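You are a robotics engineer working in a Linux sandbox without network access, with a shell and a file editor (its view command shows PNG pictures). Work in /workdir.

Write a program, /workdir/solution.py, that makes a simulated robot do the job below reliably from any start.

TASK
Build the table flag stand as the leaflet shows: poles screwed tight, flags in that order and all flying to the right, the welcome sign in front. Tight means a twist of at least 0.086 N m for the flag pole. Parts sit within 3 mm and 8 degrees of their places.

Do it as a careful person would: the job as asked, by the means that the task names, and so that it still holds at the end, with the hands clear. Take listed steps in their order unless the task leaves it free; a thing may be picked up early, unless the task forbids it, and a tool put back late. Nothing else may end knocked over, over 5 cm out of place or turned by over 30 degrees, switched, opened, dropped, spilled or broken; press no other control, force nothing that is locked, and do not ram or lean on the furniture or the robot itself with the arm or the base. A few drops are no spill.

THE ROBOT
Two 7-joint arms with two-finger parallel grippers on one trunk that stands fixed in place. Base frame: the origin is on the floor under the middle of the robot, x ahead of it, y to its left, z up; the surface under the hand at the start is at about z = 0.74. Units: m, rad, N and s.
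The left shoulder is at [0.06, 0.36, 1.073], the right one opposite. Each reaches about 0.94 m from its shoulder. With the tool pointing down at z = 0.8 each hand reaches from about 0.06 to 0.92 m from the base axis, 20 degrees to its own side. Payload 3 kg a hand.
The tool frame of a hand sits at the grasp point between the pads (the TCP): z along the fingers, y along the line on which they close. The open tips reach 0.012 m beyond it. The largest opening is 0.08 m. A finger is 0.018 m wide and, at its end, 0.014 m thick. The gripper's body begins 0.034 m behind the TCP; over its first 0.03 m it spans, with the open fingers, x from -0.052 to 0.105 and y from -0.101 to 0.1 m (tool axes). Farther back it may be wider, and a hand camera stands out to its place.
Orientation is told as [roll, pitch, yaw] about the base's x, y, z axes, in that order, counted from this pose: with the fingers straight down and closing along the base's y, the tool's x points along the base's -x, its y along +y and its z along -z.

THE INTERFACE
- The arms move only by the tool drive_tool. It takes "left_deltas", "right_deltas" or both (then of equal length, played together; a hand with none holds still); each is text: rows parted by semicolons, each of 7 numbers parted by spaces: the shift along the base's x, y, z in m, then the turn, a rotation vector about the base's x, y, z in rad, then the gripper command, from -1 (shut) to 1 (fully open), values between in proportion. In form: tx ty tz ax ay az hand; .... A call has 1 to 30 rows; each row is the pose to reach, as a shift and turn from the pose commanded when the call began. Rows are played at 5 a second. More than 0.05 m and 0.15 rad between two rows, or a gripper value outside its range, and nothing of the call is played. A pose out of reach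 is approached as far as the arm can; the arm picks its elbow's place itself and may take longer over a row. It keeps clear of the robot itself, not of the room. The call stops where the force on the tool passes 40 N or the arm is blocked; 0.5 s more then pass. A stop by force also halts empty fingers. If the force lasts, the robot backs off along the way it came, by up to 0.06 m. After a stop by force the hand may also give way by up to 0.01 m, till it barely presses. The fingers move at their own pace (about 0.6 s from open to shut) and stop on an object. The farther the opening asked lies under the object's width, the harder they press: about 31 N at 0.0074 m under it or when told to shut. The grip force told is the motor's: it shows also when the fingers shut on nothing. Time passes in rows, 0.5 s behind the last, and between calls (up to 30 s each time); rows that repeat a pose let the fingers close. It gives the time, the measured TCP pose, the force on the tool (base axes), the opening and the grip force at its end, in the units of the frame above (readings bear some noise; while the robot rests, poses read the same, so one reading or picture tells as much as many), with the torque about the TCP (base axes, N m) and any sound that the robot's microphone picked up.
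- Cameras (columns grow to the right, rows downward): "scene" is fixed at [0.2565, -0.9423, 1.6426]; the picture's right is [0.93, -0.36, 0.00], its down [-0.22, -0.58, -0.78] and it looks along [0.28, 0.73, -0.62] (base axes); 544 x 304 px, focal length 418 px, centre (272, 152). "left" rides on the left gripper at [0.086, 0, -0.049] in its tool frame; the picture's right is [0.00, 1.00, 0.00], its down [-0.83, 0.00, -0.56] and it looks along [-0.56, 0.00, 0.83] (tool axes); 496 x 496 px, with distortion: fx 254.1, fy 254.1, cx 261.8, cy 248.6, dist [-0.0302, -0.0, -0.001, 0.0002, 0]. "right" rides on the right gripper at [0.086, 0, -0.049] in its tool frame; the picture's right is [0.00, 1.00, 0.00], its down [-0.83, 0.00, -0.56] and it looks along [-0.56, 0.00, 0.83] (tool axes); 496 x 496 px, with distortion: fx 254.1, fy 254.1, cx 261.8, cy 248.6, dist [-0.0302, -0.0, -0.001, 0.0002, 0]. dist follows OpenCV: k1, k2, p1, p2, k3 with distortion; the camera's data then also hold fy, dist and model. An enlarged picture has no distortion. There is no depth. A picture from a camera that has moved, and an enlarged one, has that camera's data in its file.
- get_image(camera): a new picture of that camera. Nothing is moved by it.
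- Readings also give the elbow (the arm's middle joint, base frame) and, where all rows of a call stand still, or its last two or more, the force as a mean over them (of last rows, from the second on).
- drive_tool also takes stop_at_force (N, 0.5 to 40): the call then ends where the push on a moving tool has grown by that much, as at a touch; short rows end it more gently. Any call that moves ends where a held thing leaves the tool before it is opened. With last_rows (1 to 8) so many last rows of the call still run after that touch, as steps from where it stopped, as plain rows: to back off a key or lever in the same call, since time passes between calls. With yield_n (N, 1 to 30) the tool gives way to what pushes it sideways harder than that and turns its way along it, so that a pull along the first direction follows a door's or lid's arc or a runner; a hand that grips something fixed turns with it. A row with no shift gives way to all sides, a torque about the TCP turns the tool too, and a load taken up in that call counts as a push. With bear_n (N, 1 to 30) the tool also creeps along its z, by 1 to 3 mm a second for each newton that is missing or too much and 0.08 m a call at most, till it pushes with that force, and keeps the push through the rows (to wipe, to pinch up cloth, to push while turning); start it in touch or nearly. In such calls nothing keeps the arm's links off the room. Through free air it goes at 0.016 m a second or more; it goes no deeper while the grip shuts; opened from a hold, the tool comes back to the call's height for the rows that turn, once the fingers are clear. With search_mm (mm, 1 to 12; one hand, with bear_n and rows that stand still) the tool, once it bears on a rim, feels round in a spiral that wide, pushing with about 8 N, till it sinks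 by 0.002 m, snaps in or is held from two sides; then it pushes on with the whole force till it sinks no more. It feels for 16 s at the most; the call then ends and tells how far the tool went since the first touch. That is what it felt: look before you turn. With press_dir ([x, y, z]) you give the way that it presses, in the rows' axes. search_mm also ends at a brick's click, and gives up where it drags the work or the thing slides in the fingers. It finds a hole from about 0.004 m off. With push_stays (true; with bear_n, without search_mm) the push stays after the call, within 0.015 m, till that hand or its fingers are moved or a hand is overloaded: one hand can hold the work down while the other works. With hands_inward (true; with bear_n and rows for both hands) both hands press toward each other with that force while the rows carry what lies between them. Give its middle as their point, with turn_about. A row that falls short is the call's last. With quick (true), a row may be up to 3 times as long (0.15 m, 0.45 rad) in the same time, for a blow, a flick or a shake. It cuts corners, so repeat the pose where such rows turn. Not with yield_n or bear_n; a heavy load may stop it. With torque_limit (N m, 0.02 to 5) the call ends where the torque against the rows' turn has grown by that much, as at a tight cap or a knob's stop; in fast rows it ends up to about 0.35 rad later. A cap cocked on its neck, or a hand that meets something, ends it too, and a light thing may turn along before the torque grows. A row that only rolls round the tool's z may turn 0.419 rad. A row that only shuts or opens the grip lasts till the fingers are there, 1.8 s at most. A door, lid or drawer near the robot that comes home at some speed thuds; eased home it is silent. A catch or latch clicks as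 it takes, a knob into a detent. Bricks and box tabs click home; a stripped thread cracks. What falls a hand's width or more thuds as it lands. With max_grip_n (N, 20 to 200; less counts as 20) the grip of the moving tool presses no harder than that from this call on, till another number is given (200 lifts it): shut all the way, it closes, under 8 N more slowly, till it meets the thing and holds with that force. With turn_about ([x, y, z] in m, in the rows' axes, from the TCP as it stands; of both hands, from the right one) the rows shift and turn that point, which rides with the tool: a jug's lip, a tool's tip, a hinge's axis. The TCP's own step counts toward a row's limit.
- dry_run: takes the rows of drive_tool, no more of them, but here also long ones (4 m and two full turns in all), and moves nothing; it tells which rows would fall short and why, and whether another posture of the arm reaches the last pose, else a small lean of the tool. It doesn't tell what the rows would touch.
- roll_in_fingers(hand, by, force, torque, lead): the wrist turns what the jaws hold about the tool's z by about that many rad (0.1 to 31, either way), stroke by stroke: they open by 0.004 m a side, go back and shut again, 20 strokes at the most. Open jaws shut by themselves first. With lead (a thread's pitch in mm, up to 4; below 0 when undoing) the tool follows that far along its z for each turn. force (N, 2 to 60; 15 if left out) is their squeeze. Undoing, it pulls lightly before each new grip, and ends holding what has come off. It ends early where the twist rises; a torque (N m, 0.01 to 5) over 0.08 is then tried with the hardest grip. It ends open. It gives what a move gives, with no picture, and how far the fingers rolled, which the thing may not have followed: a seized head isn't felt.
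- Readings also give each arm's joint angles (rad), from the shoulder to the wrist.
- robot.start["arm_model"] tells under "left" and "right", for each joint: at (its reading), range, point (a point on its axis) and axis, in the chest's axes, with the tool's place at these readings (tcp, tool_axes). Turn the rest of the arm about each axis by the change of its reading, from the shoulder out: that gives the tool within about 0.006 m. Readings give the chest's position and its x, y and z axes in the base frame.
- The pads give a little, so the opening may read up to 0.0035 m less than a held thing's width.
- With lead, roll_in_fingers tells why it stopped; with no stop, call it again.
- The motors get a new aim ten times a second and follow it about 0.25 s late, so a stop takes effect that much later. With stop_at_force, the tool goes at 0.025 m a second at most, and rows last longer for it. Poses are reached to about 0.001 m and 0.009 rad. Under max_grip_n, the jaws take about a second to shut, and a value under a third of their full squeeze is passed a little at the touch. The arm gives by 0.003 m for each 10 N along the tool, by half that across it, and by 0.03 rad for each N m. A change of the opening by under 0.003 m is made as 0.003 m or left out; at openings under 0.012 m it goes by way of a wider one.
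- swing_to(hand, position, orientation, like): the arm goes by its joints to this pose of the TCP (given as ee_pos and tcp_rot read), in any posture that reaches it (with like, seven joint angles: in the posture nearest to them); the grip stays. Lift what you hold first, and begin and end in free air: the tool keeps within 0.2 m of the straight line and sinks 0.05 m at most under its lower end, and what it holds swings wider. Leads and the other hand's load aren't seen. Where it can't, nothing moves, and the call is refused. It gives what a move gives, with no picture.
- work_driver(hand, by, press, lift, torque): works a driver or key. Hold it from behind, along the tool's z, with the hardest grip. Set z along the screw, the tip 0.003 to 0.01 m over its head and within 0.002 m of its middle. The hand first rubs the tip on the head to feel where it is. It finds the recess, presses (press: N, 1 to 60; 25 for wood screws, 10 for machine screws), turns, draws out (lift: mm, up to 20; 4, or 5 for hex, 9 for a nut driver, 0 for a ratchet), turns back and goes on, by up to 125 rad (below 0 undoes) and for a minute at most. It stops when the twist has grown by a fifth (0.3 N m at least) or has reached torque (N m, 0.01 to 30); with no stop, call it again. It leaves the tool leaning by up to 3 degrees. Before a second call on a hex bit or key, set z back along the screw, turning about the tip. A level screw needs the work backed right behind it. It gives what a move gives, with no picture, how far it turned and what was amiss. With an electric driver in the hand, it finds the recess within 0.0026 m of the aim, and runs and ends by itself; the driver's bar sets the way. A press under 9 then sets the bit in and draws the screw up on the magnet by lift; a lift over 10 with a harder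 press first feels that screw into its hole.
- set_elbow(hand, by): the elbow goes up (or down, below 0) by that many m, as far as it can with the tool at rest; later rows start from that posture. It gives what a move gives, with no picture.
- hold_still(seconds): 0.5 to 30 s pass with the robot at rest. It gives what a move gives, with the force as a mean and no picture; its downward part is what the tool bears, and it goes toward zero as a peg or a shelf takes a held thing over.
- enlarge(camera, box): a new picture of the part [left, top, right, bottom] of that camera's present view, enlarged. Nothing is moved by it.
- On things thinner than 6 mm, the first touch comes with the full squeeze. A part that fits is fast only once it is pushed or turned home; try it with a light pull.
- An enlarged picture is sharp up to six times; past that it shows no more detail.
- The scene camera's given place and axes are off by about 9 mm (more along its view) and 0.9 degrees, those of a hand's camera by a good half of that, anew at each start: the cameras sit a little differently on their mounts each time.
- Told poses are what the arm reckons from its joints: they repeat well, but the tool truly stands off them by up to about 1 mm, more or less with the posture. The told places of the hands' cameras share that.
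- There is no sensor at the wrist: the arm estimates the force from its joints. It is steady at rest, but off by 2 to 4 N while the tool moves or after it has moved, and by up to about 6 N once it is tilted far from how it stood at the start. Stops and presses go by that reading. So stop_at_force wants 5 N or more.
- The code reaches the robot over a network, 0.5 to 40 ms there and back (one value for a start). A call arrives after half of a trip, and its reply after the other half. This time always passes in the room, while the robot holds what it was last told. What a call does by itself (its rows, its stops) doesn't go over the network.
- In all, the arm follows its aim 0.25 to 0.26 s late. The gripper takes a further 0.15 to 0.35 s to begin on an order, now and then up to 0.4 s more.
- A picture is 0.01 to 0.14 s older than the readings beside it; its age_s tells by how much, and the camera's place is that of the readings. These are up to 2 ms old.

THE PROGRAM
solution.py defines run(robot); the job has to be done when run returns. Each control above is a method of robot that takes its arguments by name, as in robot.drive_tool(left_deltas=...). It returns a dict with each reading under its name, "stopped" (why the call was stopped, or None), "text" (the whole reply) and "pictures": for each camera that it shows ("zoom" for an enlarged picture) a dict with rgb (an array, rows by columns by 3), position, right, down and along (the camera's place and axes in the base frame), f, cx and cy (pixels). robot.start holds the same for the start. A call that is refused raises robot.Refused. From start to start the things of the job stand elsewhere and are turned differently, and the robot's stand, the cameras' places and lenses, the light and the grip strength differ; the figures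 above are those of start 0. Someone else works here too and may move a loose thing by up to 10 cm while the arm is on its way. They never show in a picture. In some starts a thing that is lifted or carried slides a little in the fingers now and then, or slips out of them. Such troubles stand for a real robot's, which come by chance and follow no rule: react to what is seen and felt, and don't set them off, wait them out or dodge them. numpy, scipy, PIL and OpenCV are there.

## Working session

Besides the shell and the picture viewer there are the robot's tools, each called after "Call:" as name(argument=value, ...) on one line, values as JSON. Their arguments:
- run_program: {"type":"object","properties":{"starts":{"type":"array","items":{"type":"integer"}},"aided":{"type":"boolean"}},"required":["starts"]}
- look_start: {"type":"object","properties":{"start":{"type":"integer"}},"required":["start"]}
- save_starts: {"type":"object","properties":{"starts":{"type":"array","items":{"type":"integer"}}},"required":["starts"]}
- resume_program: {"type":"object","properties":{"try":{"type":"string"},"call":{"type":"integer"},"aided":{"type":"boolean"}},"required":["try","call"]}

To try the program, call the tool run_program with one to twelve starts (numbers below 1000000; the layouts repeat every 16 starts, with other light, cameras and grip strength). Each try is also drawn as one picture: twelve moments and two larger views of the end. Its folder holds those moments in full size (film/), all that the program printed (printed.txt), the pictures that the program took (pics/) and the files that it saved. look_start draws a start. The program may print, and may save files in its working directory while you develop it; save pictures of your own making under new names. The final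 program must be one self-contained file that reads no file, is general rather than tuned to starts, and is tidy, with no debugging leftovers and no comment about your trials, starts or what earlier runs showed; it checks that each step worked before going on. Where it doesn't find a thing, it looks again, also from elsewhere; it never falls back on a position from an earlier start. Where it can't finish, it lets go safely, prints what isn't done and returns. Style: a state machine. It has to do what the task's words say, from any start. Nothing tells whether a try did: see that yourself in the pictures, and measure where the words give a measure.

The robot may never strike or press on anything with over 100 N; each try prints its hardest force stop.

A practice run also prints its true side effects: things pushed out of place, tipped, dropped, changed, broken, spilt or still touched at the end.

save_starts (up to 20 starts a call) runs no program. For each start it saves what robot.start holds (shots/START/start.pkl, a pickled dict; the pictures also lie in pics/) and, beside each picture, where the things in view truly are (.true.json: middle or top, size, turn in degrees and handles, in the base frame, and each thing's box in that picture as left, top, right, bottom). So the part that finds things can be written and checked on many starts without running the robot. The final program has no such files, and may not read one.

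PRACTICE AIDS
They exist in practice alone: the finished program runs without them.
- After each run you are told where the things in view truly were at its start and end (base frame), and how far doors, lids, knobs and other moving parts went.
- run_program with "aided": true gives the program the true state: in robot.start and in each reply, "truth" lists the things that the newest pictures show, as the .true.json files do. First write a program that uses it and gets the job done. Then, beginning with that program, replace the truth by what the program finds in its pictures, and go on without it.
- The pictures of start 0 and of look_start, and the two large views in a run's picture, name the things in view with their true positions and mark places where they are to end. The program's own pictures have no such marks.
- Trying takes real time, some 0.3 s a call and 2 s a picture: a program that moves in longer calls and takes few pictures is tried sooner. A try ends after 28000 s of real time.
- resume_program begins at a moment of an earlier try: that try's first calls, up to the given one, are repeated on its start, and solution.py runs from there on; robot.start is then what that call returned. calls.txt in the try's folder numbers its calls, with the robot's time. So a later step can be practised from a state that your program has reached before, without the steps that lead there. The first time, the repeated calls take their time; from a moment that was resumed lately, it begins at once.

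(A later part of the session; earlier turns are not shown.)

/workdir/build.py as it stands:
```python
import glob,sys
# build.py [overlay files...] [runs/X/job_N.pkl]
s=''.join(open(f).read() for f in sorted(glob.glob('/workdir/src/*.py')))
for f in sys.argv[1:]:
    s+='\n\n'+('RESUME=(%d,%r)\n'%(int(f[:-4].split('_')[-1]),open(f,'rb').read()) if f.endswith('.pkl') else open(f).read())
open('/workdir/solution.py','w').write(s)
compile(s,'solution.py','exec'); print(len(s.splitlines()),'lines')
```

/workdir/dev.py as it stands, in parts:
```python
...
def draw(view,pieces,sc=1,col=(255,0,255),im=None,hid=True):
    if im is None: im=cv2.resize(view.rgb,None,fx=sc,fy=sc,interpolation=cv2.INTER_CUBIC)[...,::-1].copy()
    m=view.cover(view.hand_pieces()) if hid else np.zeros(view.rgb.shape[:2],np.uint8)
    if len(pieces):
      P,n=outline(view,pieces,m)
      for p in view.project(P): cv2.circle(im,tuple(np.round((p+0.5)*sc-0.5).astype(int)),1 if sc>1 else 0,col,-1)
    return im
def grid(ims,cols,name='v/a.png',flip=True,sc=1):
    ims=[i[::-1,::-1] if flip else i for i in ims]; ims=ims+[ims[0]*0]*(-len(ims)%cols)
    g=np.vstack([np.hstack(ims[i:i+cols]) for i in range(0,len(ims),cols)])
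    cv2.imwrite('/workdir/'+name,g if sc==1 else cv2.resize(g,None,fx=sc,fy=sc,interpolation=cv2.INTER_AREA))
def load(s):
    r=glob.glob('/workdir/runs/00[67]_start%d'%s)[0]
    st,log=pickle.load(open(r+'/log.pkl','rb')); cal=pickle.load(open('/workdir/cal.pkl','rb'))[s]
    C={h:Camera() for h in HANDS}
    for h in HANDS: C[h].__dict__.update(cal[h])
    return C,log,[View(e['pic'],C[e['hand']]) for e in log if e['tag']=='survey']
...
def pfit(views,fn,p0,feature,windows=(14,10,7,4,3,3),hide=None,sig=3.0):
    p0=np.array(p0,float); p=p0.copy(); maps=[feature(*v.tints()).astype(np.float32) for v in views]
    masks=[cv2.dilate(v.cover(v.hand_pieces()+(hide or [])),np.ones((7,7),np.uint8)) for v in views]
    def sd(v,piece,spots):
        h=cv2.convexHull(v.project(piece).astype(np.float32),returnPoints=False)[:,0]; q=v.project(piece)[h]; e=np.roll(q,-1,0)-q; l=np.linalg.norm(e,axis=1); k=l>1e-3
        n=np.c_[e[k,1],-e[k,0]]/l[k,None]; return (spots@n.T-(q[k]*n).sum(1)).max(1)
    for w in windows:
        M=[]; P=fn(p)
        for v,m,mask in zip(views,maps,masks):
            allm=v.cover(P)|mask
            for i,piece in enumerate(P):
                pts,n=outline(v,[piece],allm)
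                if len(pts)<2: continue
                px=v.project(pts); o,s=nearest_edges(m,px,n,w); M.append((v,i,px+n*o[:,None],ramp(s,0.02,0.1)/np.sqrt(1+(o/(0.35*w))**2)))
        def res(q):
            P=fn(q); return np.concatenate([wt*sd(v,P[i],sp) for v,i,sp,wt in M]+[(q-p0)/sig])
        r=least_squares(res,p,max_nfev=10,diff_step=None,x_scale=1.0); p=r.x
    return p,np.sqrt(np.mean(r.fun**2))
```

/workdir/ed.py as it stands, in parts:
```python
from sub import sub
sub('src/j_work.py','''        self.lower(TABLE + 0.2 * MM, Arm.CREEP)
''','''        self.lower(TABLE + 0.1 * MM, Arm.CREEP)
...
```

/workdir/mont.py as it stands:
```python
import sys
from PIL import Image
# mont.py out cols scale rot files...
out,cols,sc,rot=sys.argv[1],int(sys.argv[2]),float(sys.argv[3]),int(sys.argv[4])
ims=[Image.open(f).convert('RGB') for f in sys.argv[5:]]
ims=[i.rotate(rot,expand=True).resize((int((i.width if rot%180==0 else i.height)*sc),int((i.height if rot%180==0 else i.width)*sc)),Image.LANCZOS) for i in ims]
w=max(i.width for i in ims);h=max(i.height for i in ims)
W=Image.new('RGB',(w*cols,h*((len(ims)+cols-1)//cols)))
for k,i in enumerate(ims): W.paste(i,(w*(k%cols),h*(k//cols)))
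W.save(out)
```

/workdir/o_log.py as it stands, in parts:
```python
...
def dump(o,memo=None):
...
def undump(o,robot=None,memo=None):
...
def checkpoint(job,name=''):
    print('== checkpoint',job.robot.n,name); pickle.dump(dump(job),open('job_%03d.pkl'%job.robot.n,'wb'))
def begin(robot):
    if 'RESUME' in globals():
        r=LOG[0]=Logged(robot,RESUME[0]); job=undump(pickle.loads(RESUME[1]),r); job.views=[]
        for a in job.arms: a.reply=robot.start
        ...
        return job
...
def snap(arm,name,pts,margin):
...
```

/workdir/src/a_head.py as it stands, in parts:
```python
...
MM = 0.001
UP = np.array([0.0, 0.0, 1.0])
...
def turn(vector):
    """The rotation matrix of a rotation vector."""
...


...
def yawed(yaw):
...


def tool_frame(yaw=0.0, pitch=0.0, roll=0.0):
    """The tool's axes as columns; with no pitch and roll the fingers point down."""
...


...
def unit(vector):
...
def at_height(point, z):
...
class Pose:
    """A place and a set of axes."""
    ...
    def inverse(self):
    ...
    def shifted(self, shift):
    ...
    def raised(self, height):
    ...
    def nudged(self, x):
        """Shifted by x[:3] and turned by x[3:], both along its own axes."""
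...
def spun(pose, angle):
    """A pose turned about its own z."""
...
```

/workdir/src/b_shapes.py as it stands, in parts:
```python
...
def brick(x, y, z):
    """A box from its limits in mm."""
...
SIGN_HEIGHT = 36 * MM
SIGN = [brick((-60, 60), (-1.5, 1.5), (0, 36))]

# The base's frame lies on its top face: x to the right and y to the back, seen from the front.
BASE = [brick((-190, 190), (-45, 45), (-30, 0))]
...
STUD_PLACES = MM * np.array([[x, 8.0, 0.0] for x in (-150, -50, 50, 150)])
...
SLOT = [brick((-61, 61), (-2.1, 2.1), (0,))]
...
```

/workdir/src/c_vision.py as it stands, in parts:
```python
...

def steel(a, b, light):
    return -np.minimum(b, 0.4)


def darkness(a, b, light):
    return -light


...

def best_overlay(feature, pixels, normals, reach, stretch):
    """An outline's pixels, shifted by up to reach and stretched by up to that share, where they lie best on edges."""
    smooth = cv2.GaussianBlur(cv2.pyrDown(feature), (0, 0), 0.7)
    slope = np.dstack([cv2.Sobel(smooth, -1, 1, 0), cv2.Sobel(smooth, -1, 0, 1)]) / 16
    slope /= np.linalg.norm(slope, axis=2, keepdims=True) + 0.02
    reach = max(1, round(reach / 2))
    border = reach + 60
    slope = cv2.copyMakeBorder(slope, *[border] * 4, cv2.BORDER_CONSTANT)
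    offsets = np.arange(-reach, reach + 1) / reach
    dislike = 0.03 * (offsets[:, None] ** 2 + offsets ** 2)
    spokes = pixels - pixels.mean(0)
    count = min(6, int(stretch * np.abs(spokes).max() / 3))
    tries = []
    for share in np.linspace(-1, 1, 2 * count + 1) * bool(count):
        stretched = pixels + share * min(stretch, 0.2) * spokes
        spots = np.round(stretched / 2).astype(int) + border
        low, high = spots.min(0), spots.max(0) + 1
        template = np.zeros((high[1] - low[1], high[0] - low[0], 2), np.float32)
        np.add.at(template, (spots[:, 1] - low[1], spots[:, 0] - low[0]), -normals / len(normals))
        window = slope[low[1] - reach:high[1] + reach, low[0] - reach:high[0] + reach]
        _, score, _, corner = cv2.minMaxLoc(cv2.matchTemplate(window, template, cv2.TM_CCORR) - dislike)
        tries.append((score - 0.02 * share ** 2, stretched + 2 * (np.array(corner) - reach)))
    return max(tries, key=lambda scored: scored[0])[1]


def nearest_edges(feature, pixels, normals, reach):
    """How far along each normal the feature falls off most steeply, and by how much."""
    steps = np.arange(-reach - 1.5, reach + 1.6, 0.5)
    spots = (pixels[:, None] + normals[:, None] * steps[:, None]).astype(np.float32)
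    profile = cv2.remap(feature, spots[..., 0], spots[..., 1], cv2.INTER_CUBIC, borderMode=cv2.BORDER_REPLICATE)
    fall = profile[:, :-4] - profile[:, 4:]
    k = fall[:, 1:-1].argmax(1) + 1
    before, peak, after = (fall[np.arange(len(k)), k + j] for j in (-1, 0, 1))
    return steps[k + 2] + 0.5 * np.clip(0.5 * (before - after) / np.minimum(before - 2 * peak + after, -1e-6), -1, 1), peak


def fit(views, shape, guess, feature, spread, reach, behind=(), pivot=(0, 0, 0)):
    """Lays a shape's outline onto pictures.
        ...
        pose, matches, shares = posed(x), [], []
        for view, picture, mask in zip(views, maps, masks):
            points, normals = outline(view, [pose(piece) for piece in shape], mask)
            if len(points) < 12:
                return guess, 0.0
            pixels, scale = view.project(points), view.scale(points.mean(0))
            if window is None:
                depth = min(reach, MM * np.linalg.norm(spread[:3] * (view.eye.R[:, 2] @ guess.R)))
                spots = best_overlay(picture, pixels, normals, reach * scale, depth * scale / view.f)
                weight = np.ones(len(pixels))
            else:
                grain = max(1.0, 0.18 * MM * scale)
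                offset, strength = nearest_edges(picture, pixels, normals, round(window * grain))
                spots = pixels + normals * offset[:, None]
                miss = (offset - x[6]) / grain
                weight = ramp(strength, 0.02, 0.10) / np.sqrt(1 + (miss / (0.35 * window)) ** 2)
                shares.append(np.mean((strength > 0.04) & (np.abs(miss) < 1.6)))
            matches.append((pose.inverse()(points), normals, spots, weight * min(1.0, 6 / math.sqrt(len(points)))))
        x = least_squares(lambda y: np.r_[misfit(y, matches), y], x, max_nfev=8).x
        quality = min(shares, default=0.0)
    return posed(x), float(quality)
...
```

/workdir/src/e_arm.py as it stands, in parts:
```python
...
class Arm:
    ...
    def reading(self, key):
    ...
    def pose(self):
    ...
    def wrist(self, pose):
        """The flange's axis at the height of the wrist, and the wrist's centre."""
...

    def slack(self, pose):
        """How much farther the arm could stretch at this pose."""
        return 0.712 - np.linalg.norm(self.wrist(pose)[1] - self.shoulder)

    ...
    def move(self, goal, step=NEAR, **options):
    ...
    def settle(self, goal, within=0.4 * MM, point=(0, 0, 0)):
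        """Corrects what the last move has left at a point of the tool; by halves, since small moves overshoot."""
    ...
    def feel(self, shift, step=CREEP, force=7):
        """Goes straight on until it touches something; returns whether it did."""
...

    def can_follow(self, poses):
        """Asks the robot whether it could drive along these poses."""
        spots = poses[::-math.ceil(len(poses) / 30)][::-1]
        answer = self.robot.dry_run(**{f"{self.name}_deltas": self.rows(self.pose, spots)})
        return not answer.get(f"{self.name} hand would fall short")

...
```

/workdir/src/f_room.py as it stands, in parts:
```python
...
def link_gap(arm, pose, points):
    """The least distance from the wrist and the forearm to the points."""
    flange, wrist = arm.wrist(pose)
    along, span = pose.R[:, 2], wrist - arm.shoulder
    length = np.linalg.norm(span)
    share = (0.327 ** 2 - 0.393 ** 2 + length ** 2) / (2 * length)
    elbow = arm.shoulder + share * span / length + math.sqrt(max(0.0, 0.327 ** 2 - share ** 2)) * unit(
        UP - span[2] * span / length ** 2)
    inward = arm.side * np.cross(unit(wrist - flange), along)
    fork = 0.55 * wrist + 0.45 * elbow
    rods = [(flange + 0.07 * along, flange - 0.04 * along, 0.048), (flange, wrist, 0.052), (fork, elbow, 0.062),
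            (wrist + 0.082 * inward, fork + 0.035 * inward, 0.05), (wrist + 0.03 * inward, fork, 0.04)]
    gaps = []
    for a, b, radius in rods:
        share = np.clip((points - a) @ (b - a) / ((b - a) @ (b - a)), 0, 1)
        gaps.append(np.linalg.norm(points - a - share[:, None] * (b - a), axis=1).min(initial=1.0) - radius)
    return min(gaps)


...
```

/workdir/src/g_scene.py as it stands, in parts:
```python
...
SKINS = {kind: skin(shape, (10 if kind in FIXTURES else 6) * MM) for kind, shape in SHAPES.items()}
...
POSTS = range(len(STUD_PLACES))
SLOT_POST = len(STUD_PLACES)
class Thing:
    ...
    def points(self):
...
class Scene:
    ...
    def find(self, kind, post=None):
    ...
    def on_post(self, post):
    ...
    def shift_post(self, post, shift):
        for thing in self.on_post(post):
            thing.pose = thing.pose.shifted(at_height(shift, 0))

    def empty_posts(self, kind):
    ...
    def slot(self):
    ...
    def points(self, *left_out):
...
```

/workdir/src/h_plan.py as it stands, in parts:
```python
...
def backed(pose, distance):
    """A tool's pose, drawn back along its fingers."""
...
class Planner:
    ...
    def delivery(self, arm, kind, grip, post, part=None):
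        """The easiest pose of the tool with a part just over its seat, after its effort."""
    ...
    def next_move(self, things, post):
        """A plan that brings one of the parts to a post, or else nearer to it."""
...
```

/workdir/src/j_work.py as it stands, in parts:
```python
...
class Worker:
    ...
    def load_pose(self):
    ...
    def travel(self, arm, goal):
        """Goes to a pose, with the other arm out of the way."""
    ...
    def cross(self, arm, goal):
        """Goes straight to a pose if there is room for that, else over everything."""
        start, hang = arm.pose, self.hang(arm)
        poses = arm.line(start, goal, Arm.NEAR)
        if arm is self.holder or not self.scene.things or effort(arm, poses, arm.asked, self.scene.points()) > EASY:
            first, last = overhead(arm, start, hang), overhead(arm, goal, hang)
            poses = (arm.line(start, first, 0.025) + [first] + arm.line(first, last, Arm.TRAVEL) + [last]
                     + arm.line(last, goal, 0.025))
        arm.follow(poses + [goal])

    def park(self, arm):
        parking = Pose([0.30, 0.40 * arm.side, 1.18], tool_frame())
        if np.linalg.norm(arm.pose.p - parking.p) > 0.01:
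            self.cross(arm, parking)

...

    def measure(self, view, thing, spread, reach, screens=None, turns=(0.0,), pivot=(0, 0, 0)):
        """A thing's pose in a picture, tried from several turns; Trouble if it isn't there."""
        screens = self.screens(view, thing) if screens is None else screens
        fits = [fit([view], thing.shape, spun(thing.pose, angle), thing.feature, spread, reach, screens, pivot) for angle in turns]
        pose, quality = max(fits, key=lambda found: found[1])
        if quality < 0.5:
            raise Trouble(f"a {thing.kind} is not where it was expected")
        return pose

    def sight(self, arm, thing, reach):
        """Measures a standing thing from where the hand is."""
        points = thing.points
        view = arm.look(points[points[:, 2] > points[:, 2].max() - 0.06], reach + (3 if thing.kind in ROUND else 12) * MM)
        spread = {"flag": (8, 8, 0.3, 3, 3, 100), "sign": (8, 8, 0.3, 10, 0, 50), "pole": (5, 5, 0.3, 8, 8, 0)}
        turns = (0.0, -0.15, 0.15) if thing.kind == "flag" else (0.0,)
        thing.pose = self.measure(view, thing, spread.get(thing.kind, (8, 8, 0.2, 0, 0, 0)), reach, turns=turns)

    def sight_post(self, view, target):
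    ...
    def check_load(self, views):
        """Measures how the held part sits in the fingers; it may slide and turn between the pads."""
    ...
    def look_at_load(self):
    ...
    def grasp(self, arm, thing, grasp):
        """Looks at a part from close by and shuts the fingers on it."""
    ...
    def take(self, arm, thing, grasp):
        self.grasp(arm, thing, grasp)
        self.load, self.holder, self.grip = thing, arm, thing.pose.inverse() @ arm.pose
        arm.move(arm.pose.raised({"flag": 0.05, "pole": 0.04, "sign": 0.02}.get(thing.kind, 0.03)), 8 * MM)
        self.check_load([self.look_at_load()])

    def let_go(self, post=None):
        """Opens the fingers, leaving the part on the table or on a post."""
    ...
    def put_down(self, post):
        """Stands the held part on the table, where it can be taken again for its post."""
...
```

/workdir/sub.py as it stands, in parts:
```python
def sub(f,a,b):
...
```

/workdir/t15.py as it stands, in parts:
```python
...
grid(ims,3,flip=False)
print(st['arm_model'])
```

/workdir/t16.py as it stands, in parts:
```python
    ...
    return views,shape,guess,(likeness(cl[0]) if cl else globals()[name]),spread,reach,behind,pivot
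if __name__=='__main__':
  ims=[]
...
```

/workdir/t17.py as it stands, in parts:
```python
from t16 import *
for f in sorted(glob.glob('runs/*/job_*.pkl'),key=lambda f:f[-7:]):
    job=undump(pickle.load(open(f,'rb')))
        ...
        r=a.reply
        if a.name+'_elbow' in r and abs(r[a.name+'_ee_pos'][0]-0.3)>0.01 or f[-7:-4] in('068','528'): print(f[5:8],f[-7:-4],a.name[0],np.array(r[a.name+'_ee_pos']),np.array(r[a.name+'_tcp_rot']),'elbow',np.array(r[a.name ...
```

```bash
cd /workdir && cat sub.py && python - <<'E'
from sub import sub
sub('src/c_vision.py','''def steel(a, b, light):
    return -np.minimum(b, 0.4)


def darkness(a, b, light):
    return -light
''','''def steel(a, b, light):
    """Bare steel is greyer than wood, but it may be lighter or darker than the table."""
    return light - 1.5 * np.clip(b, -0.1, 0.4)
''')
sub('src/c_vision.py','''def best_overlay(feature, pixels, normals, reach, stretch):''','''def doubled(vectors):
    """Plane vectors with their angles doubled, so that opposite ones become equal."""
    x, y = np.moveaxis(vectors, -1, 0)
    return np.stack([x * x - y * y, 2 * x * y], -1)


def best_overlay(feature, pixels, normals, reach, stretch, either_way):''')
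sub('src/c_vision.py','''    reach = max(1, round(reach / 2))
''','''    slope, inward = (doubled(slope), doubled(normals)) if either_way else (slope, -normals)
    reach = max(1, round(reach / 2))
''')
sub('src/c_vision.py','-normals / len(normals))','inward / len(normals))')
sub('src/c_vision.py','''def nearest_edges(feature, pixels, normals, reach):''','''def nearest_edges(feature, pixels, normals, reach, either_way):''')
sub('src/c_vision.py','''    fall = profile[:, :-4] - profile[:, 4:]
''','''    fall = profile[:, :-4] - profile[:, 4:]
    fall = np.abs(fall) if either_way else fall
''')
sub('src/c_vision.py','depth * scale / view.f)','depth * scale / view.f, feature is steel)')
sub('src/c_vision.py','round(window * grain))','round(window * grain), feature is steel)')
sub('src/f_room.py','''    flange, wrist = arm.wrist(pose)
    along, span = pose.R[:, 2], wrist - arm.shoulder
    length = np.linalg.norm(span)
    share = (0.327 ** 2 - 0.393 ** 2 + length ** 2) / (2 * length)
    elbow = arm.shoulder + share * span / length + math.sqrt(max(0.0, 0.327 ** 2 - share ** 2)) * unit(
        UP - span[2] * span / length ** 2)
''','''    (flange, wrist), elbow, along = arm.wrist(pose), arm.elbow(pose), pose.R[:, 2]
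''')
sub('src/e_arm.py','''    def slack(self, pose):''','''    def elbow(self, pose):
        """Where the elbow is when it is as high as it can be."""
        span = self.wrist(pose)[1] - self.shoulder
        way, length = unit(span), np.linalg.norm(span)
        share = (0.327 ** 2 - 0.393 ** 2 + length ** 2) / (2 * length)
        return self.shoulder + share * way + math.sqrt(max(0.0, 0.327 ** 2 - share ** 2)) * unit(UP - way[2] * way)

    def slack(self, pose):''')
sub('src/e_arm.py','''    def can_follow(self, poses):''','''    def raise_elbow(self):
        """The elbow drifts as the arm works; a low one gets in the way of the trunk."""
        if self.reading("elbow")[2] < self.elbow(self.pose)[2] - 0.03:
            self.reply = self.robot.set_elbow(hand=self.name, by=0.3)

    def can_follow(self, poses):''')
sub('src/j_work.py','''        start, hang = arm.pose, self.hang(arm)
''','''        arm.raise_elbow()
        start, hang = arm.pose, self.hang(arm)
''')
sub('src/j_work.py','Pose([0.30, 0.40 * arm.side, 1.18], tool_frame())','Pose([0.40, 0.64 * arm.side, 1.08], tool_frame())')
E
sed -i 's/o,s=nearest_edges(m,px,n,w)/o,s=nearest_edges(m,px,n,w,False)/' dev.py
cat > t18.py <<'E'
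from t16 import *
ims=[]
for f in ['024_start4/view_rackl','024_start4/view_rackr','024_start4/view_edge537','026_start4/view_tablel','026_start4/view_tabler','026_start4/view_edge567']:
    v,sc=undump(pickle.load(open('runs/%s.pkl'%f,'rb'))); sg=sc.find('sign')
    rack='024' in f
    shape=[brick((-60,60),(-1.5,1.5),(10,36))] if rack else SIGN
    res=[]
    for d in ((0,0,0,0,0,0),(.006,.005,0,0,0,.03),(-.006,-.005,0,0,0,-.03)):
        p,q=fit([v],shape,sg.pose.nudged(np.array(d)),steel,(8,8,0.3,10,0,50),0.014); res.append('q%.2f %s %.1f'%(q,p.p*1000,math.degrees(p.yaw)))
    print(f,*res,sep='  ')
    ims.append(draw(v,[p(x) for x in shape]))
grid(ims,3,sc=0.9)
E
python t18.py; python - <<'E'
import pickle
for s in range(16):
    d=pickle.load(open(f'/workdir/shots/{s}/start.pkl','rb')); print(s,d['left_ee_pos'],d['right_ee_pos'])
E
```

```text
def sub(f,a,b):
    f='/workdir/'+f; s=open(f).read(); assert s.count(a)==1,(f,a,s.count(a)); open(f,'w').write(s.replace(a,b))
024_start4/view_rackl  q0.69 [658.62 -74.32 745.98] -94.1  q0.47 [656.76 -72.01 745.99] -91.9  q0.58 [658.99 -69.54 745.96] -94.8
024_start4/view_rackr  q0.68 [658.95 -76.54 745.97] -93.9  q0.65 [656.22 -73.57 745.94] -91.0  q0.62 [659.36 -69.8  745.93] -94.0
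024_start4/view_edge537  q0.98 [654.85 -74.27 746.02] -93.8  q0.32 [656.72 -82.81 745.97] -91.1  q0.33 [654.62 -67.33 745.97] -95.6
026_start4/view_tablel  q0.90 [379.84   1.16 739.85] -105.1  q0.72 [379.4    0.91 739.85] -104.2  q0.89 [379.87   1.26 739.88] -105.1
026_start4/view_tabler  q0.84 [380.23   0.18 740.  ] -105.0  q0.56 [379.28  -2.09 739.97] -104.2  q0.83 [380.95   2.52 740.  ] -105.3
026_start4/view_edge567  q0.98 [380.04   0.59 739.98] -105.1  q0.98 [379.84   0.61 739.98] -105.1  q0.98 [380.3    1.71 740.01] -105.1
0 [0.3473, 0.6657, 0.9903] [0.6142, -0.1786, 1.0587]
1 [0.5416, 0.3087, 1.0962] [0.4054, -0.0647, 1.0817]
2 [0.6291, 0.2949, 1.0063] [0.5121, -0.3124, 1.0208]
3 [0.519, 0.2206, 0.995] [0.474, -0.2212, 1.0931]
4 [0.5503, 0.348, 1.0388] [0.5976, -0.1029, 1.0842]
5 [0.4938, 0.3103, 1.0255] [0.5274, -0.1112, 1.0107]
6 [0.51, 0.4085, 1.0852] [0.431, -0.5567, 1.0502]
7 [0.4611, 0.3257, 1.044] [0.5633, -0.1562, 1.0284]
8 [0.53, 0.2372, 1.0288] [0.5024, -0.1282, 1.0603]
9 [0.4688, 0.277, 1.0716] [0.6014, -0.1677, 1.0355]
10 [0.5863, 0.1416, 1.0163] [0.5521, -0.3086, 1.0275]
11 [0.5473, 0.3074, 1.0143] [0.5541, -0.2459, 1.0873]
12 [0.4259, 0.3318, 1.0772] [0.5414, -0.1045, 1.0928]
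13 [0.4726, 0.4369, 1.0178] [0.4843, -0.0344, 1.0291]
14 [0.3134, 0.6946, 0.9975] [0.4116, -0.5893, 1.0926]
15 [0.6581, 0.1648, 1.0011] [0.5924, -0.3346, 1.0651]
```

View /workdir/v/a.png

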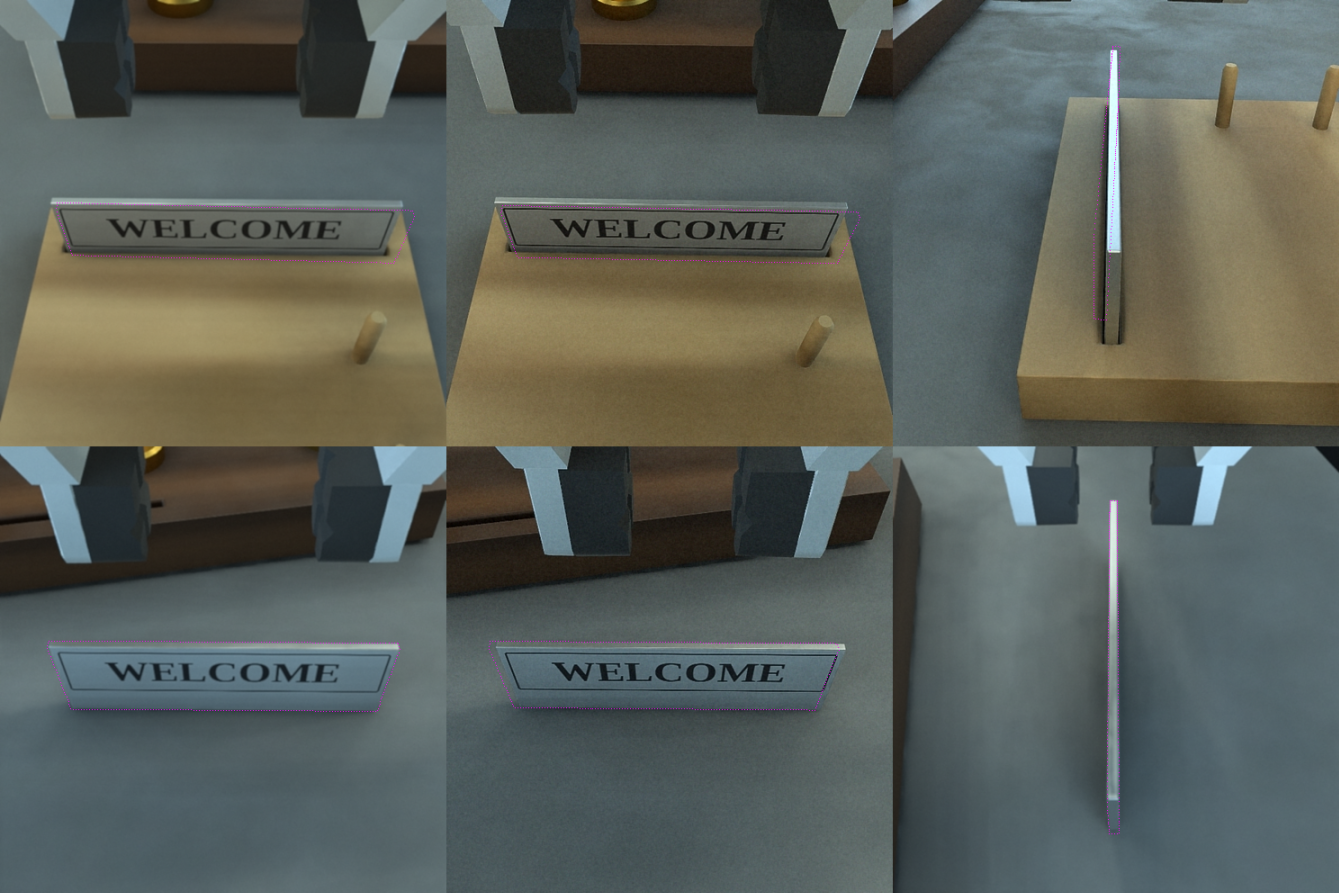

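```bash
cd /workdir && cat > t18.py <<'E'
from t16 import *
ims=[]
signed=lambda a,b,l:steel(a,b,l)
for f in ['024_start4/view_edge537','026_start4/view_edge567']:
    v,sc=undump(pickle.load(open('runs/%s.pkl'%f,'rb'))); sg=sc.find('sign')
    for nm,shape,ft in (('top s',[brick((-60,60),(-1.5,1.5),(36,))],signed),('top u',[brick((-60,60),(-1.5,1.5),(36,))],steel),('up s',[brick((-60,60),(-1.5,1.5),(22,36,))],signed),('up u',[brick((-60,60),(-1.5,1.5),(22,36,))],steel)):
      res=[]; t=time.time()
      for d in ((0,0,0,0,0,0),(.006,.005,0,0,0,.037),(-.006,-.005,0,0,0,-.06),(.009,-.008,0,0,0,-.012)):
        p,q=max((fit([v],shape,spun(sg.pose.nudged(np.array(d)),k),ft,(8,8,0.3,3,0,20),0.014) for k in np.arange(-3,4)*0.025),key=lambda r:r[1]); res.append('q%.2f %s %.1f'%(q,p.p[:2]*1000,math.degrees(p.yaw)))
      print(f[-7:],nm,*res,'%.1fs'%((time.time()-t)/4),sep='  ')
E
python t18.py
```

```text
edge537  top s  q1.00 [655.05 -72.82] -93.8  q1.00 [655.05 -72.84] -93.8  q1.00 [655.05 -72.81] -93.8  q0.96 [654.53 -80.39] -93.8  0.4s
edge537  top u  q1.00 [655.05 -72.82] -93.8  q0.99 [655.05 -72.81] -93.8  q1.00 [655.05 -72.81] -93.8  q0.96 [654.21 -85.12] -93.8  0.5s
edge537  up s  q0.98 [654.39 -82.24] -93.9  q0.97 [654.86 -75.73] -93.8  q0.97 [655.07 -72.48] -93.8  q0.98 [654.6  -79.16] -93.9  0.5s
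edge537  up u  q0.97 [654.31 -83.43] -93.9  q0.97 [654.86 -75.66] -93.8  q0.98 [655.03 -73.02] -93.8  q0.95 [654.3  -83.45] -93.9  0.5s
edge567  top s  q1.00 [380.06   0.71] -105.1  q1.00 [380.05   0.64] -105.1  q0.98 [380.1    0.86] -105.1  q0.99 [380.04   0.64] -105.1  0.3s
edge567  top u  q1.00 [380.05   0.65] -105.1  q1.00 [380.05   0.64] -105.1  q0.98 [380.14   1.01] -105.1  q0.99 [380.04   0.64] -105.1  0.4s
edge567  up s  q0.99 [381.1    4.59] -105.0  q0.96 [379.1   -2.85] -105.1  q0.98 [381.1    4.59] -105.1  q0.96 [379.1   -2.86] -105.1  0.4s
edge567  up u  q0.98 [380.32   1.66] -105.1  q0.96 [379.1   -2.85] -105.1  q0.98 [381.1   4.6] -105.1  q0.96 [379.09  -2.86] -105.1  0.3s
```

```bash
cd /workdir && python - <<'E'
from sub import sub
sub('src/b_shapes.py','''SIGN = [brick((-60, 60), (-1.5, 1.5), (0, 36))]
''','''SIGN = [brick((-60, 60), (-1.5, 1.5), (0, 36))]
SIGN_EDGE = [brick((-60, 60), (-1.5, 1.5), (36,))]
''')
sub('src/g_scene.py','''        for thing in self.on_post(post):
            thing.pose = thing.pose.shifted(at_height(shift, 0))
''','''        """Moves a post with all that is on it, and lays the base under the posts anew."""
        for thing in self.on_post(post):
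            thing.pose = thing.pose.shifted(at_height(shift, 0))
        studs = np.array([self.find("stud", post).pose.p for post in POSTS])
        along = STUD_PLACES[:, 0] @ studs
        axes = yawed(math.atan2(along[1], along[0]))
        self.find("base").pose = Pose(studs.mean(0) - axes @ STUD_PLACES.mean(0), axes)
''')
sub('src/j_work.py','''    def measure(self, view, thing, spread, reach, screens=None, turns=(0.0,), pivot=(0, 0, 0)):
        """A thing's pose in a picture, tried from several turns; Trouble if it isn't there."""
        screens = self.screens(view, thing) if screens is None else screens
        fits = [fit([view], thing.shape, spun(thing.pose, angle), thing.feature, spread, reach, screens, pivot) for angle in turns]
''','''    def measure(self, view, thing, spread, reach, screens=None, guesses=None, pivot=(0, 0, 0), shape=None):
        """A thing's pose in a picture, from the best of some guesses; Trouble if it isn't there."""
        screens = self.screens(view, thing) if screens is None else screens
        fits = [fit([view], shape or thing.shape, guess, thing.feature, spread, reach, screens, pivot)
                for guess in guesses or [thing.pose]]
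''')
sub('src/j_work.py','''        spread = {"flag": (8, 8, 0.3, 3, 3, 100), "sign": (8, 8, 0.3, 10, 0, 50), "pole": (5, 5, 0.3, 8, 8, 0)}
        turns = (0.0, -0.15, 0.15) if thing.kind == "flag" else (0.0,)
        thing.pose = self.measure(view, thing, spread.get(thing.kind, (8, 8, 0.2, 0, 0, 0)), reach, turns=turns)
''','''        spread = {"flag": (8, 8, 0.3, 3, 3, 100), "sign": (8, 8, 0.3, 3, 0, 20),
                  "pole": (5, 5, 0.3, 8, 8, 0)}.get(thing.kind, (8, 8, 0.2, 0, 0, 0))
        turns = {"flag": (0.0, -0.15, 0.15), "sign": np.arange(-4, 5) * 0.025}.get(thing.kind, (0.0,))
        shape = SIGN_EDGE if thing.kind == "sign" else thing.shape
        thing.pose = self.measure(view, thing, spread, reach, guesses=[spun(thing.pose, angle) for angle in turns], shape=shape)
        if thing.kind == "sign":        # only its ends tell where it is along its length
            guesses = [thing.pose @ Pose([shift, 0, 0]) for shift in MM * np.arange(-15, 16, 2.5)]
            thing.pose = self.measure(view, thing, spread, 1 * MM, guesses=guesses, shape=shape)
''')
sub('src/j_work.py','''        arm.move(arm.pose.raised({"flag": 0.05, "pole": 0.04, "sign": 0.02}.get(thing.kind, 0.03)), 8 * MM)
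        self.check_load([self.look_at_load()])
''','''        arm.move(arm.pose.raised({"flag": 0.05, "pole": 0.04, "sign": 0.02}.get(thing.kind, 0.03)), 8 * MM)
        if thing.kind != "sign":
            self.check_load([self.look_at_load()])
''')
sub('src/j_work.py','''        self.check_load([self.look_at_load()])
        arm.move(pose.raised(5''','''        if part.kind != "sign":
            self.check_load([self.look_at_load()])
        arm.move(pose.raised(5''')
E
cat > o_x.py <<'E'
def keep(a,nm,pts,m):
    v=snap(a,nm,pts,m); pickle.dump(dump((v,job.scene)),open('view_%s.pkl'%nm,'wb'))
def run(robot):
    global VERB,job
    job=begin(robot); sc=job.scene; L,R=job.arms; sg=sc.find('sign'); sc.shift_post(0,np.zeros(3))
    job.park(R)
    while True:
        p=job.planner.next_move([sg],SLOT_POST); print(p.cost,p.arm.name,p.post); job.take(p.arm,sg,p.grasp); a=p.arm
        if p.post is not None: break
        job.put_down(SLOT_POST)
        checkpoint(job,'on table')
    checkpoint(job,'sign held')
    _,lean=job.planner.delivery(a,'sign',job.grip,SLOT_POST,job.load)
    job.travel(a,backed(lean,0.06))
    checkpoint(job,'over')
    VERB=True
    def both(k):
        sg.pose=job.load_pose
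        keep(a,'w%d'%k,np.r_[job.load_pose(SKINS['sign']),sc.slot(SLOT[0]),sc.find('rosette',1).points,sc.find('rosette',2).points],0.01)
    for k,b in enumerate((0.03,0.012,0.005)):
        a.move(backed(lean,b),0.008); both(k)
    a.settle(backed(lean,0.005))
    checkpoint(job,'near')
    a.feel(0.008*a.pose.R[:,2]); both(3); print((sc.slot.inverse()@job.load_pose).p*1000)
E
python build.py o_log.py o_x.py runs/022_start4/job_528.pkl
```

```text
1629 lines
```

Call:
resume_program(try="022_start4", call=528)

```text
start 4: the program crashed; ended at 1434 s after 11 calls; force stops 0; side effects: flag green is still touched; picture: runs/030_start4/film.png
truly, at the start (base frame, m): weighted flag base middle [0.508, 0.063, 0.764], turned -94.0 degrees; rosette middle [0.769, 0.058, 0.744], turned 90.0 degrees; table flag middle [0.82, -0.078, 0.784], turned -94.0 degrees; ball finial middle [0.637, -0.221, 0.755], turned -29.0 degrees; rosette middle [0.64, 0.57, 0.744], turned -47.0 degrees; table flag middle [0.78, -0.075, 0.784], turned -94.0 degrees; ball finial middle [0.581, -0.193, 0.755], turned 134.0 degrees; rosette middle [0.534, 0.409, 0.744], turned 35.0 degrees; table flag middle [0.74, -0.073, 0.784], turned -94.0 degrees; ball finial middle [0.731, -0.234, 0.755], turned 157.0 degrees; rosette middle [0.386, 0.277, 0.744], turned 59.0 degrees; table flag middle [0.7, -0.07, 0.784], turned -94.0 degrees; ball finial middle [0.451, -0.266, 0.755], turned 25.0 degrees; welcome sign middle [0.655, -0.073, 0.764], turned -94.0 degrees; flag pole middle [0.66, 0.457, 0.839], turned 98.0 degrees; flag pole middle [0.729, 0.466, 0.839], turned 98.0 degrees
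truly, at the end (base frame, m): weighted flag base middle [0.508, 0.064, 0.764], turned -94.0 degrees; rosette middle [0.506, -0.086, 0.774], turned 120.0 degrees; table flag middle [0.522, 0.173, 0.921], turned -95.0 degrees; ball finial middle [0.52, 0.112, 0.967], turned 118.0 degrees; rosette middle [0.525, 0.213, 0.774], turned -47.0 degrees; table flag middle [0.516, 0.073, 0.921], turned -95.0 degrees; ball finial middle [0.527, 0.212, 0.967], turned -155.0 degrees; rosette middle [0.519, 0.114, 0.774], turned -25.0 degrees; table flag middle [0.511, -0.026, 0.921], turned -93.0 degrees; ball finial middle [0.513, 0.013, 0.967], turned 159.0 degrees; rosette middle [0.513, 0.013, 0.774], turned 53.0 degrees; table flag middle [0.502, -0.126, 0.921], turned -96.0 degrees; ball finial middle [0.507, -0.087, 0.967], turned 48.0 degrees; welcome sign middle [0.655, -0.073, 0.764], turned -94.0 degrees; flag pole middle [0.506, -0.087, 0.871], turned 22.0 degrees; flag pole middle [0.526, 0.213, 0.871], turned 54.0 degrees
536_4 q1.00 d[-0.01 -0.08 -0.  ] r[  0.  -0. -14.]
  fit_536_5 q0.37 d[0.38 0.93 0.01] r[-0.  0. -7.]
  fit_536_6 q0.35 d[ 9.52 -0.07 -0.03] r[ -0.   0. -21.]
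  fit_536_7 q0.29 d[ 9.76 -1.41 -0.02] r[ -0.   0. -20.]
  fit_536_8 q0.29 d[ 4.78  0.17 -0.01] r[ -0.   0. -34.]
  fit_536_9 q0.80 d[-4.57 -0.    0.02] r[ 0. -0. -0.]
  fit_536_10 q0.86 d[-0.07 -0.    0.  ] r[ 0. -0. -0.]
  fit_536_11 q0.93 d[ 7.74  0.   -0.03] r[ 0. -0.  0.]
  fit_536_12 q0.97 d[ 7.27 -0.   -0.03] r[-0. -0.  0.]
  fit_536_13 q1.00 d[ 4.97 -0.   -0.01] r[-0. -0.  0.]
  fit_536_14 q1.00 d[ 2.49 -0.   -0.01] r[ 0. -0.  0.]
  fit_536_15 q1.00 d[-0. -0. -0.] r[ 0. -0.  0.]
  fit_536_16 q1.00 d[-2.5 -0.   0. ] r[ 0. -0.  0.]
  fit_536_17 q0.95 d[-0.65 -0.    0.03] r[0. 0. 0.]
  fit_536_18 q0.96 d[-2.16 -0.    0.02] r[0. 0. 0.]
  fit_536_19 q0.97 d[-0.56 -0.    0.01] r[ 0. -0. -0.]
  fit_536_20 q0.96 d[ 0.63 -0.01  0.  ] r[-0.  0. -0.]
  fit_536_21 q0.97 d[-0.25 -0.    0.  ] r[-0. -0. -0.]
  #538 drive r n5 {'stop_at_force': 9} p[653.8, -110.5, 791.3] F[1.8, -2.2, -1.4] T[0.25, 0.02, -0.09] op18.0 g0  {'the right forearm leant on something, up to 37 N': '', 'hardest press of base, trunk or arm so far': '36 N'}
  #539 drive r n2 {'stop_at_force': 12} p[655.4, -109.1, 793.1] F[0.5, -2.4, -1.9] T[0.31, -0.04, -0.12] op18.0 g0 stopped in row 2 (right hand): the arm was blocked (forearm  {'the right forearm leant on something, up to 47 N': '', 'hardest press of base, trunk or arm so far': '46 N', 'stops so far': 1}
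Traceback (most recent call last):
  File "solution.py", line 1610, in run
    p=job.planner.next_move([sg],SLOT_POST); print(p.cost,p.arm.name,p.post); job.take(p.arm,sg,p.grasp); a=p.arm
                                                                              ~~~~~~~~^^^^^^^^^^^^^^^^^^
  File "solution.py", line 1324, in take
    self.grasp(arm, thing, grasp)
    ~~~~~~~~~~^^^^^^^^^^^^^^^^^^^
  File "solution.py", line 1320, in grasp
    self.come_down(arm, grasp, thing.points[:, 2].max() - grasp.p[2] + 20 * MM)
    ~~~~~~~~~~~~~~^^^^^^^^^^^^^^^^^^^^^^^^^^^^^^^^^^^^^^^^^^^^^^^^^^^^^^^^^^^^^
  File "solution.py", line 1308, in come_down
    raise Trouble("the fingers met something on their way down")
<run_path>.Trouble: the fingers met something on their way down
```

```bash
cd /workdir && head -8 runs/030_start4/printed.txt | cut -c1-300; ls runs/030_start4/film | head -20; grep -n "" runs/024_start4/printed.txt | head -8 | cut -c1-250;  python mont.py v/a.png 2 1.2 0 $(ls runs/030_start4/film/* | tail -3)
```

```text
  #529 set_e r n1 {'by': 0.3} p[299.1, -400.6, 1180.0] F[-0.1, -0.9, 0.3] T[0.09, -0.09, -0.2] op31.9 g0  
2.2786616690696526 right None
  fit_536_0 q0.31 d[11.97  1.25 -0.03] r[ 0.  0. 24.]
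  fit_536_1 q0.60 d[11.91  0.08 -0.03] r[ 0.  0. 18.]
  fit_536_2 q0.48 d[-0.12 -0.37  0.  ] r[-0. -0. 20.]
  fit_536_3 q1.00 d[-0.01 -0.07 -0.  ] r[ 0. -0. 11.]
  fit_536_4 q1.00 d[-0.01 -0.08 -0.  ] r[  0.  -0. -14.]
  fit_536_5 q0.37 d[0.38 0.93 0.01] r[-0.  0. -7.]
00_1404s.png
01_1404s.png
02_1404s.png
03_1404s.png
04_1404s.png
05_1404s.png
06_1434s.png
07_1434s.png
08_1434s.png
09_1434s.png
10_1434s.png
11_1434s.png
1:  #540 drive r n5 {'stop_at_force': 9} p[652.3, -113.6, 784.8] F[1.9, 0.0, 0.5] T[0.11, 0.07, 0.1] op18.0 g0  
2:  #548 drive r n6 {'stop_at_force': 8} p[368.9, -39.2, 779.0] F[1.9, -1.5, -1.4] T[0.22, 0.13, 0.07] op2.3 g37  
3:== checkpoint 561 on table
4:Traceback (most recent call last):
5:  File "<frozen runpy>", line 203, in _run_module_as_main
6:  File "<frozen runpy>", line 88, in _run_code
```

View /workdir/v/a.png

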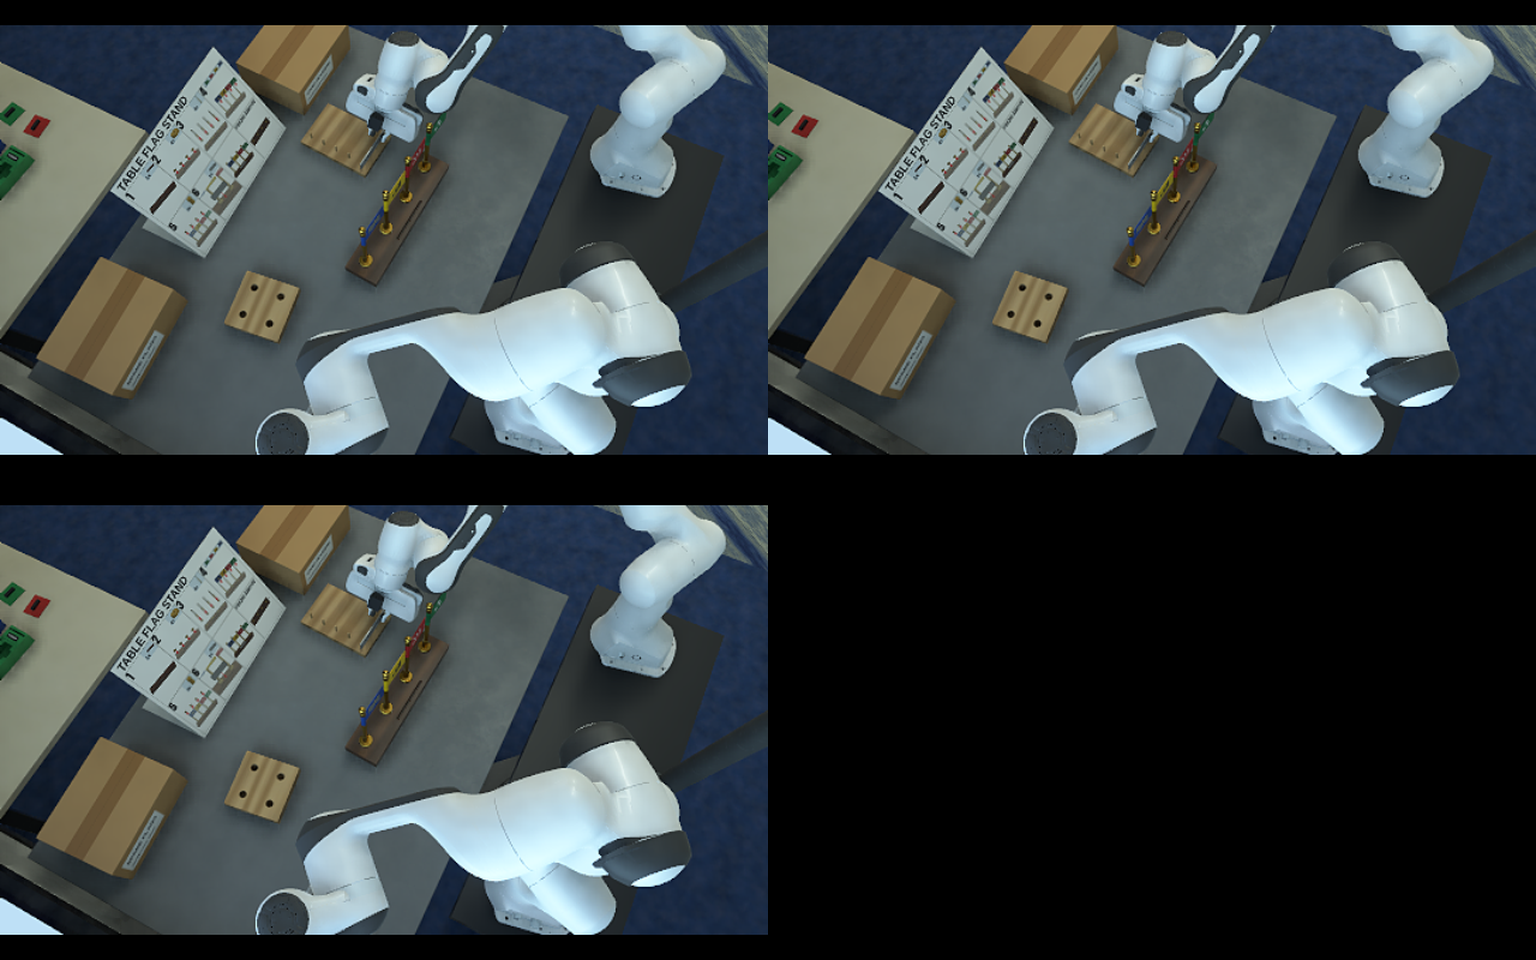

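```bash
cd /workdir && cat > t19.py <<'E'
from t16 import *
M=pickle.load(open('shots/4/start.pkl','rb'))['arm_model']
def fk(name,q):
    m=M[name]; J=m['joints'] if 'joints' in m else m
    T=Pose([0,0,1.073]); out=[]
    for j,x in zip(J,q):
        ax,pt=np.array(j['axis']),np.array(j['point']); out.append((T(pt),T.R@ax))
        R=turn(ax*(x-j['at'])); T=T@Pose(pt-R@pt,R)
    return out
def better(a,pose,n=3):
    along=pose.R[:,2]; flange=pose.p-0.207*along; back=a.shoulder-flange
    for _ in range(n):
        wrist=flange+0.088*unit(back-(back@along)*along)
        span=wrist-a.shoulder; way,length=unit(span),np.linalg.norm(span); up=unit(UP-way[2]*way)
        ang=math.acos(min(1,(0.393**2+length**2-0.327**2)/(2*0.393*length)))
        elbow=wrist+0.393*(math.sin(ang)*up-math.cos(ang)*way); back=math.sin(ang+0.212)*up-math.cos(ang+0.212)*way
    return flange,wrist,elbow,back
if __name__=='__main__':
  print({k:(v if k!='joints' else v[:2]) for k,v in M['left'].items()} if isinstance(M['left'],dict) else M['left'][:2])
  for f in sorted(glob.glob('runs/*/job_*.pkl'),key=lambda f:f[-7:]):
    try: job=undump(pickle.load(open(f,'rb')))
    except: continue
    for a in job.arms:
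        r=a.reply
        if abs(r[a.name+'_ee_pos'][0]-0.3)>0.01:
            J=fk(a.name,r[a.name+'_joint angles']); p5,a5=J[4]; p6,a6=J[5]; w=p5+a5*((p6-p5)@a5)
            b=better(a,a.told)
            print(f[-7:-4],a.name[0],'wrist',w,'old',a.wrist(a.told)[1]-w,'new',b[1]-w,'elb',b[2]-a.reading('elbow'),'a5',a5,b[3])
  job=undump(pickle.load(open('runs/022_start4/job_528.pkl','rb'))); sg=job.scene.find('sign'); p=job.planner.next_move([sg],SLOT_POST); a=p.arm
  print(p.grasp.p,p.grasp.R[:,2],a.wrist(p.grasp),better(a,p.grasp),link_gap(a,p.grasp,job.scene.points(sg)))
E
python t19.py
```

```text
{'at': [0.03944, -0.1323, -0.01484, 2.31029, -0.00209, 0.96342, 0.02705], 'range': [[-2.86234, 2.86234], [-1.72788, 1.72788], [-2.86234, 2.86234], [0.10472, 3.03687], [-2.86234, 2.86234], [-0.57596, 3.12414], [-3.64774, 2.07694]], 'point': [[0.06, 0.36, 0.0], [0.06, 0.36, 0.0], [0.0184, 0.3616, 0.3132], [0.1001, 0.3596, 0.3241], [0.4624, 0.3504, 0.1728], [0.4624, 0.3504, 0.1728], [0.5504, 0.348, 0.0658]], 'axis': [[0.0, 0.0, -1.0], [0.0394, 0.9992, 0.0], [0.1318, -0.0052, -0.9913], [0.0248, 0.9997, -0.002], [-0.821, 0.0215, 0.5705], [0.0259, 0.9997, -0.0003], [-0.0002, 0.0003, 1.0]], 'slides': [False, False, False, False, False, False, False], 'tcp': [0.5504, 0.348, -0.0342], 'tool_axes': [[-1.0, -0.0012, -0.0002], [-0.0012, 1.0, -0.0003], [0.0002, -0.0003, -1.0]]}Traceback (most recent call last):
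  File "/workdir/t19.py", line 26, in <module>
    J=fk(a.name,r[a.name+'_joint angles']); p5,a5=J[4]; p6,a6=J[5]; w=p5+a5*((p6-p5)@a5)
  File "/workdir/t19.py", line 7, in fk
    ax,pt=np.array(j['axis']),np.array(j['point']); out.append((T(pt),T.R@ax))
                   ~^^^^^^^^
TypeError: string indices must be integers, not 'str'
```

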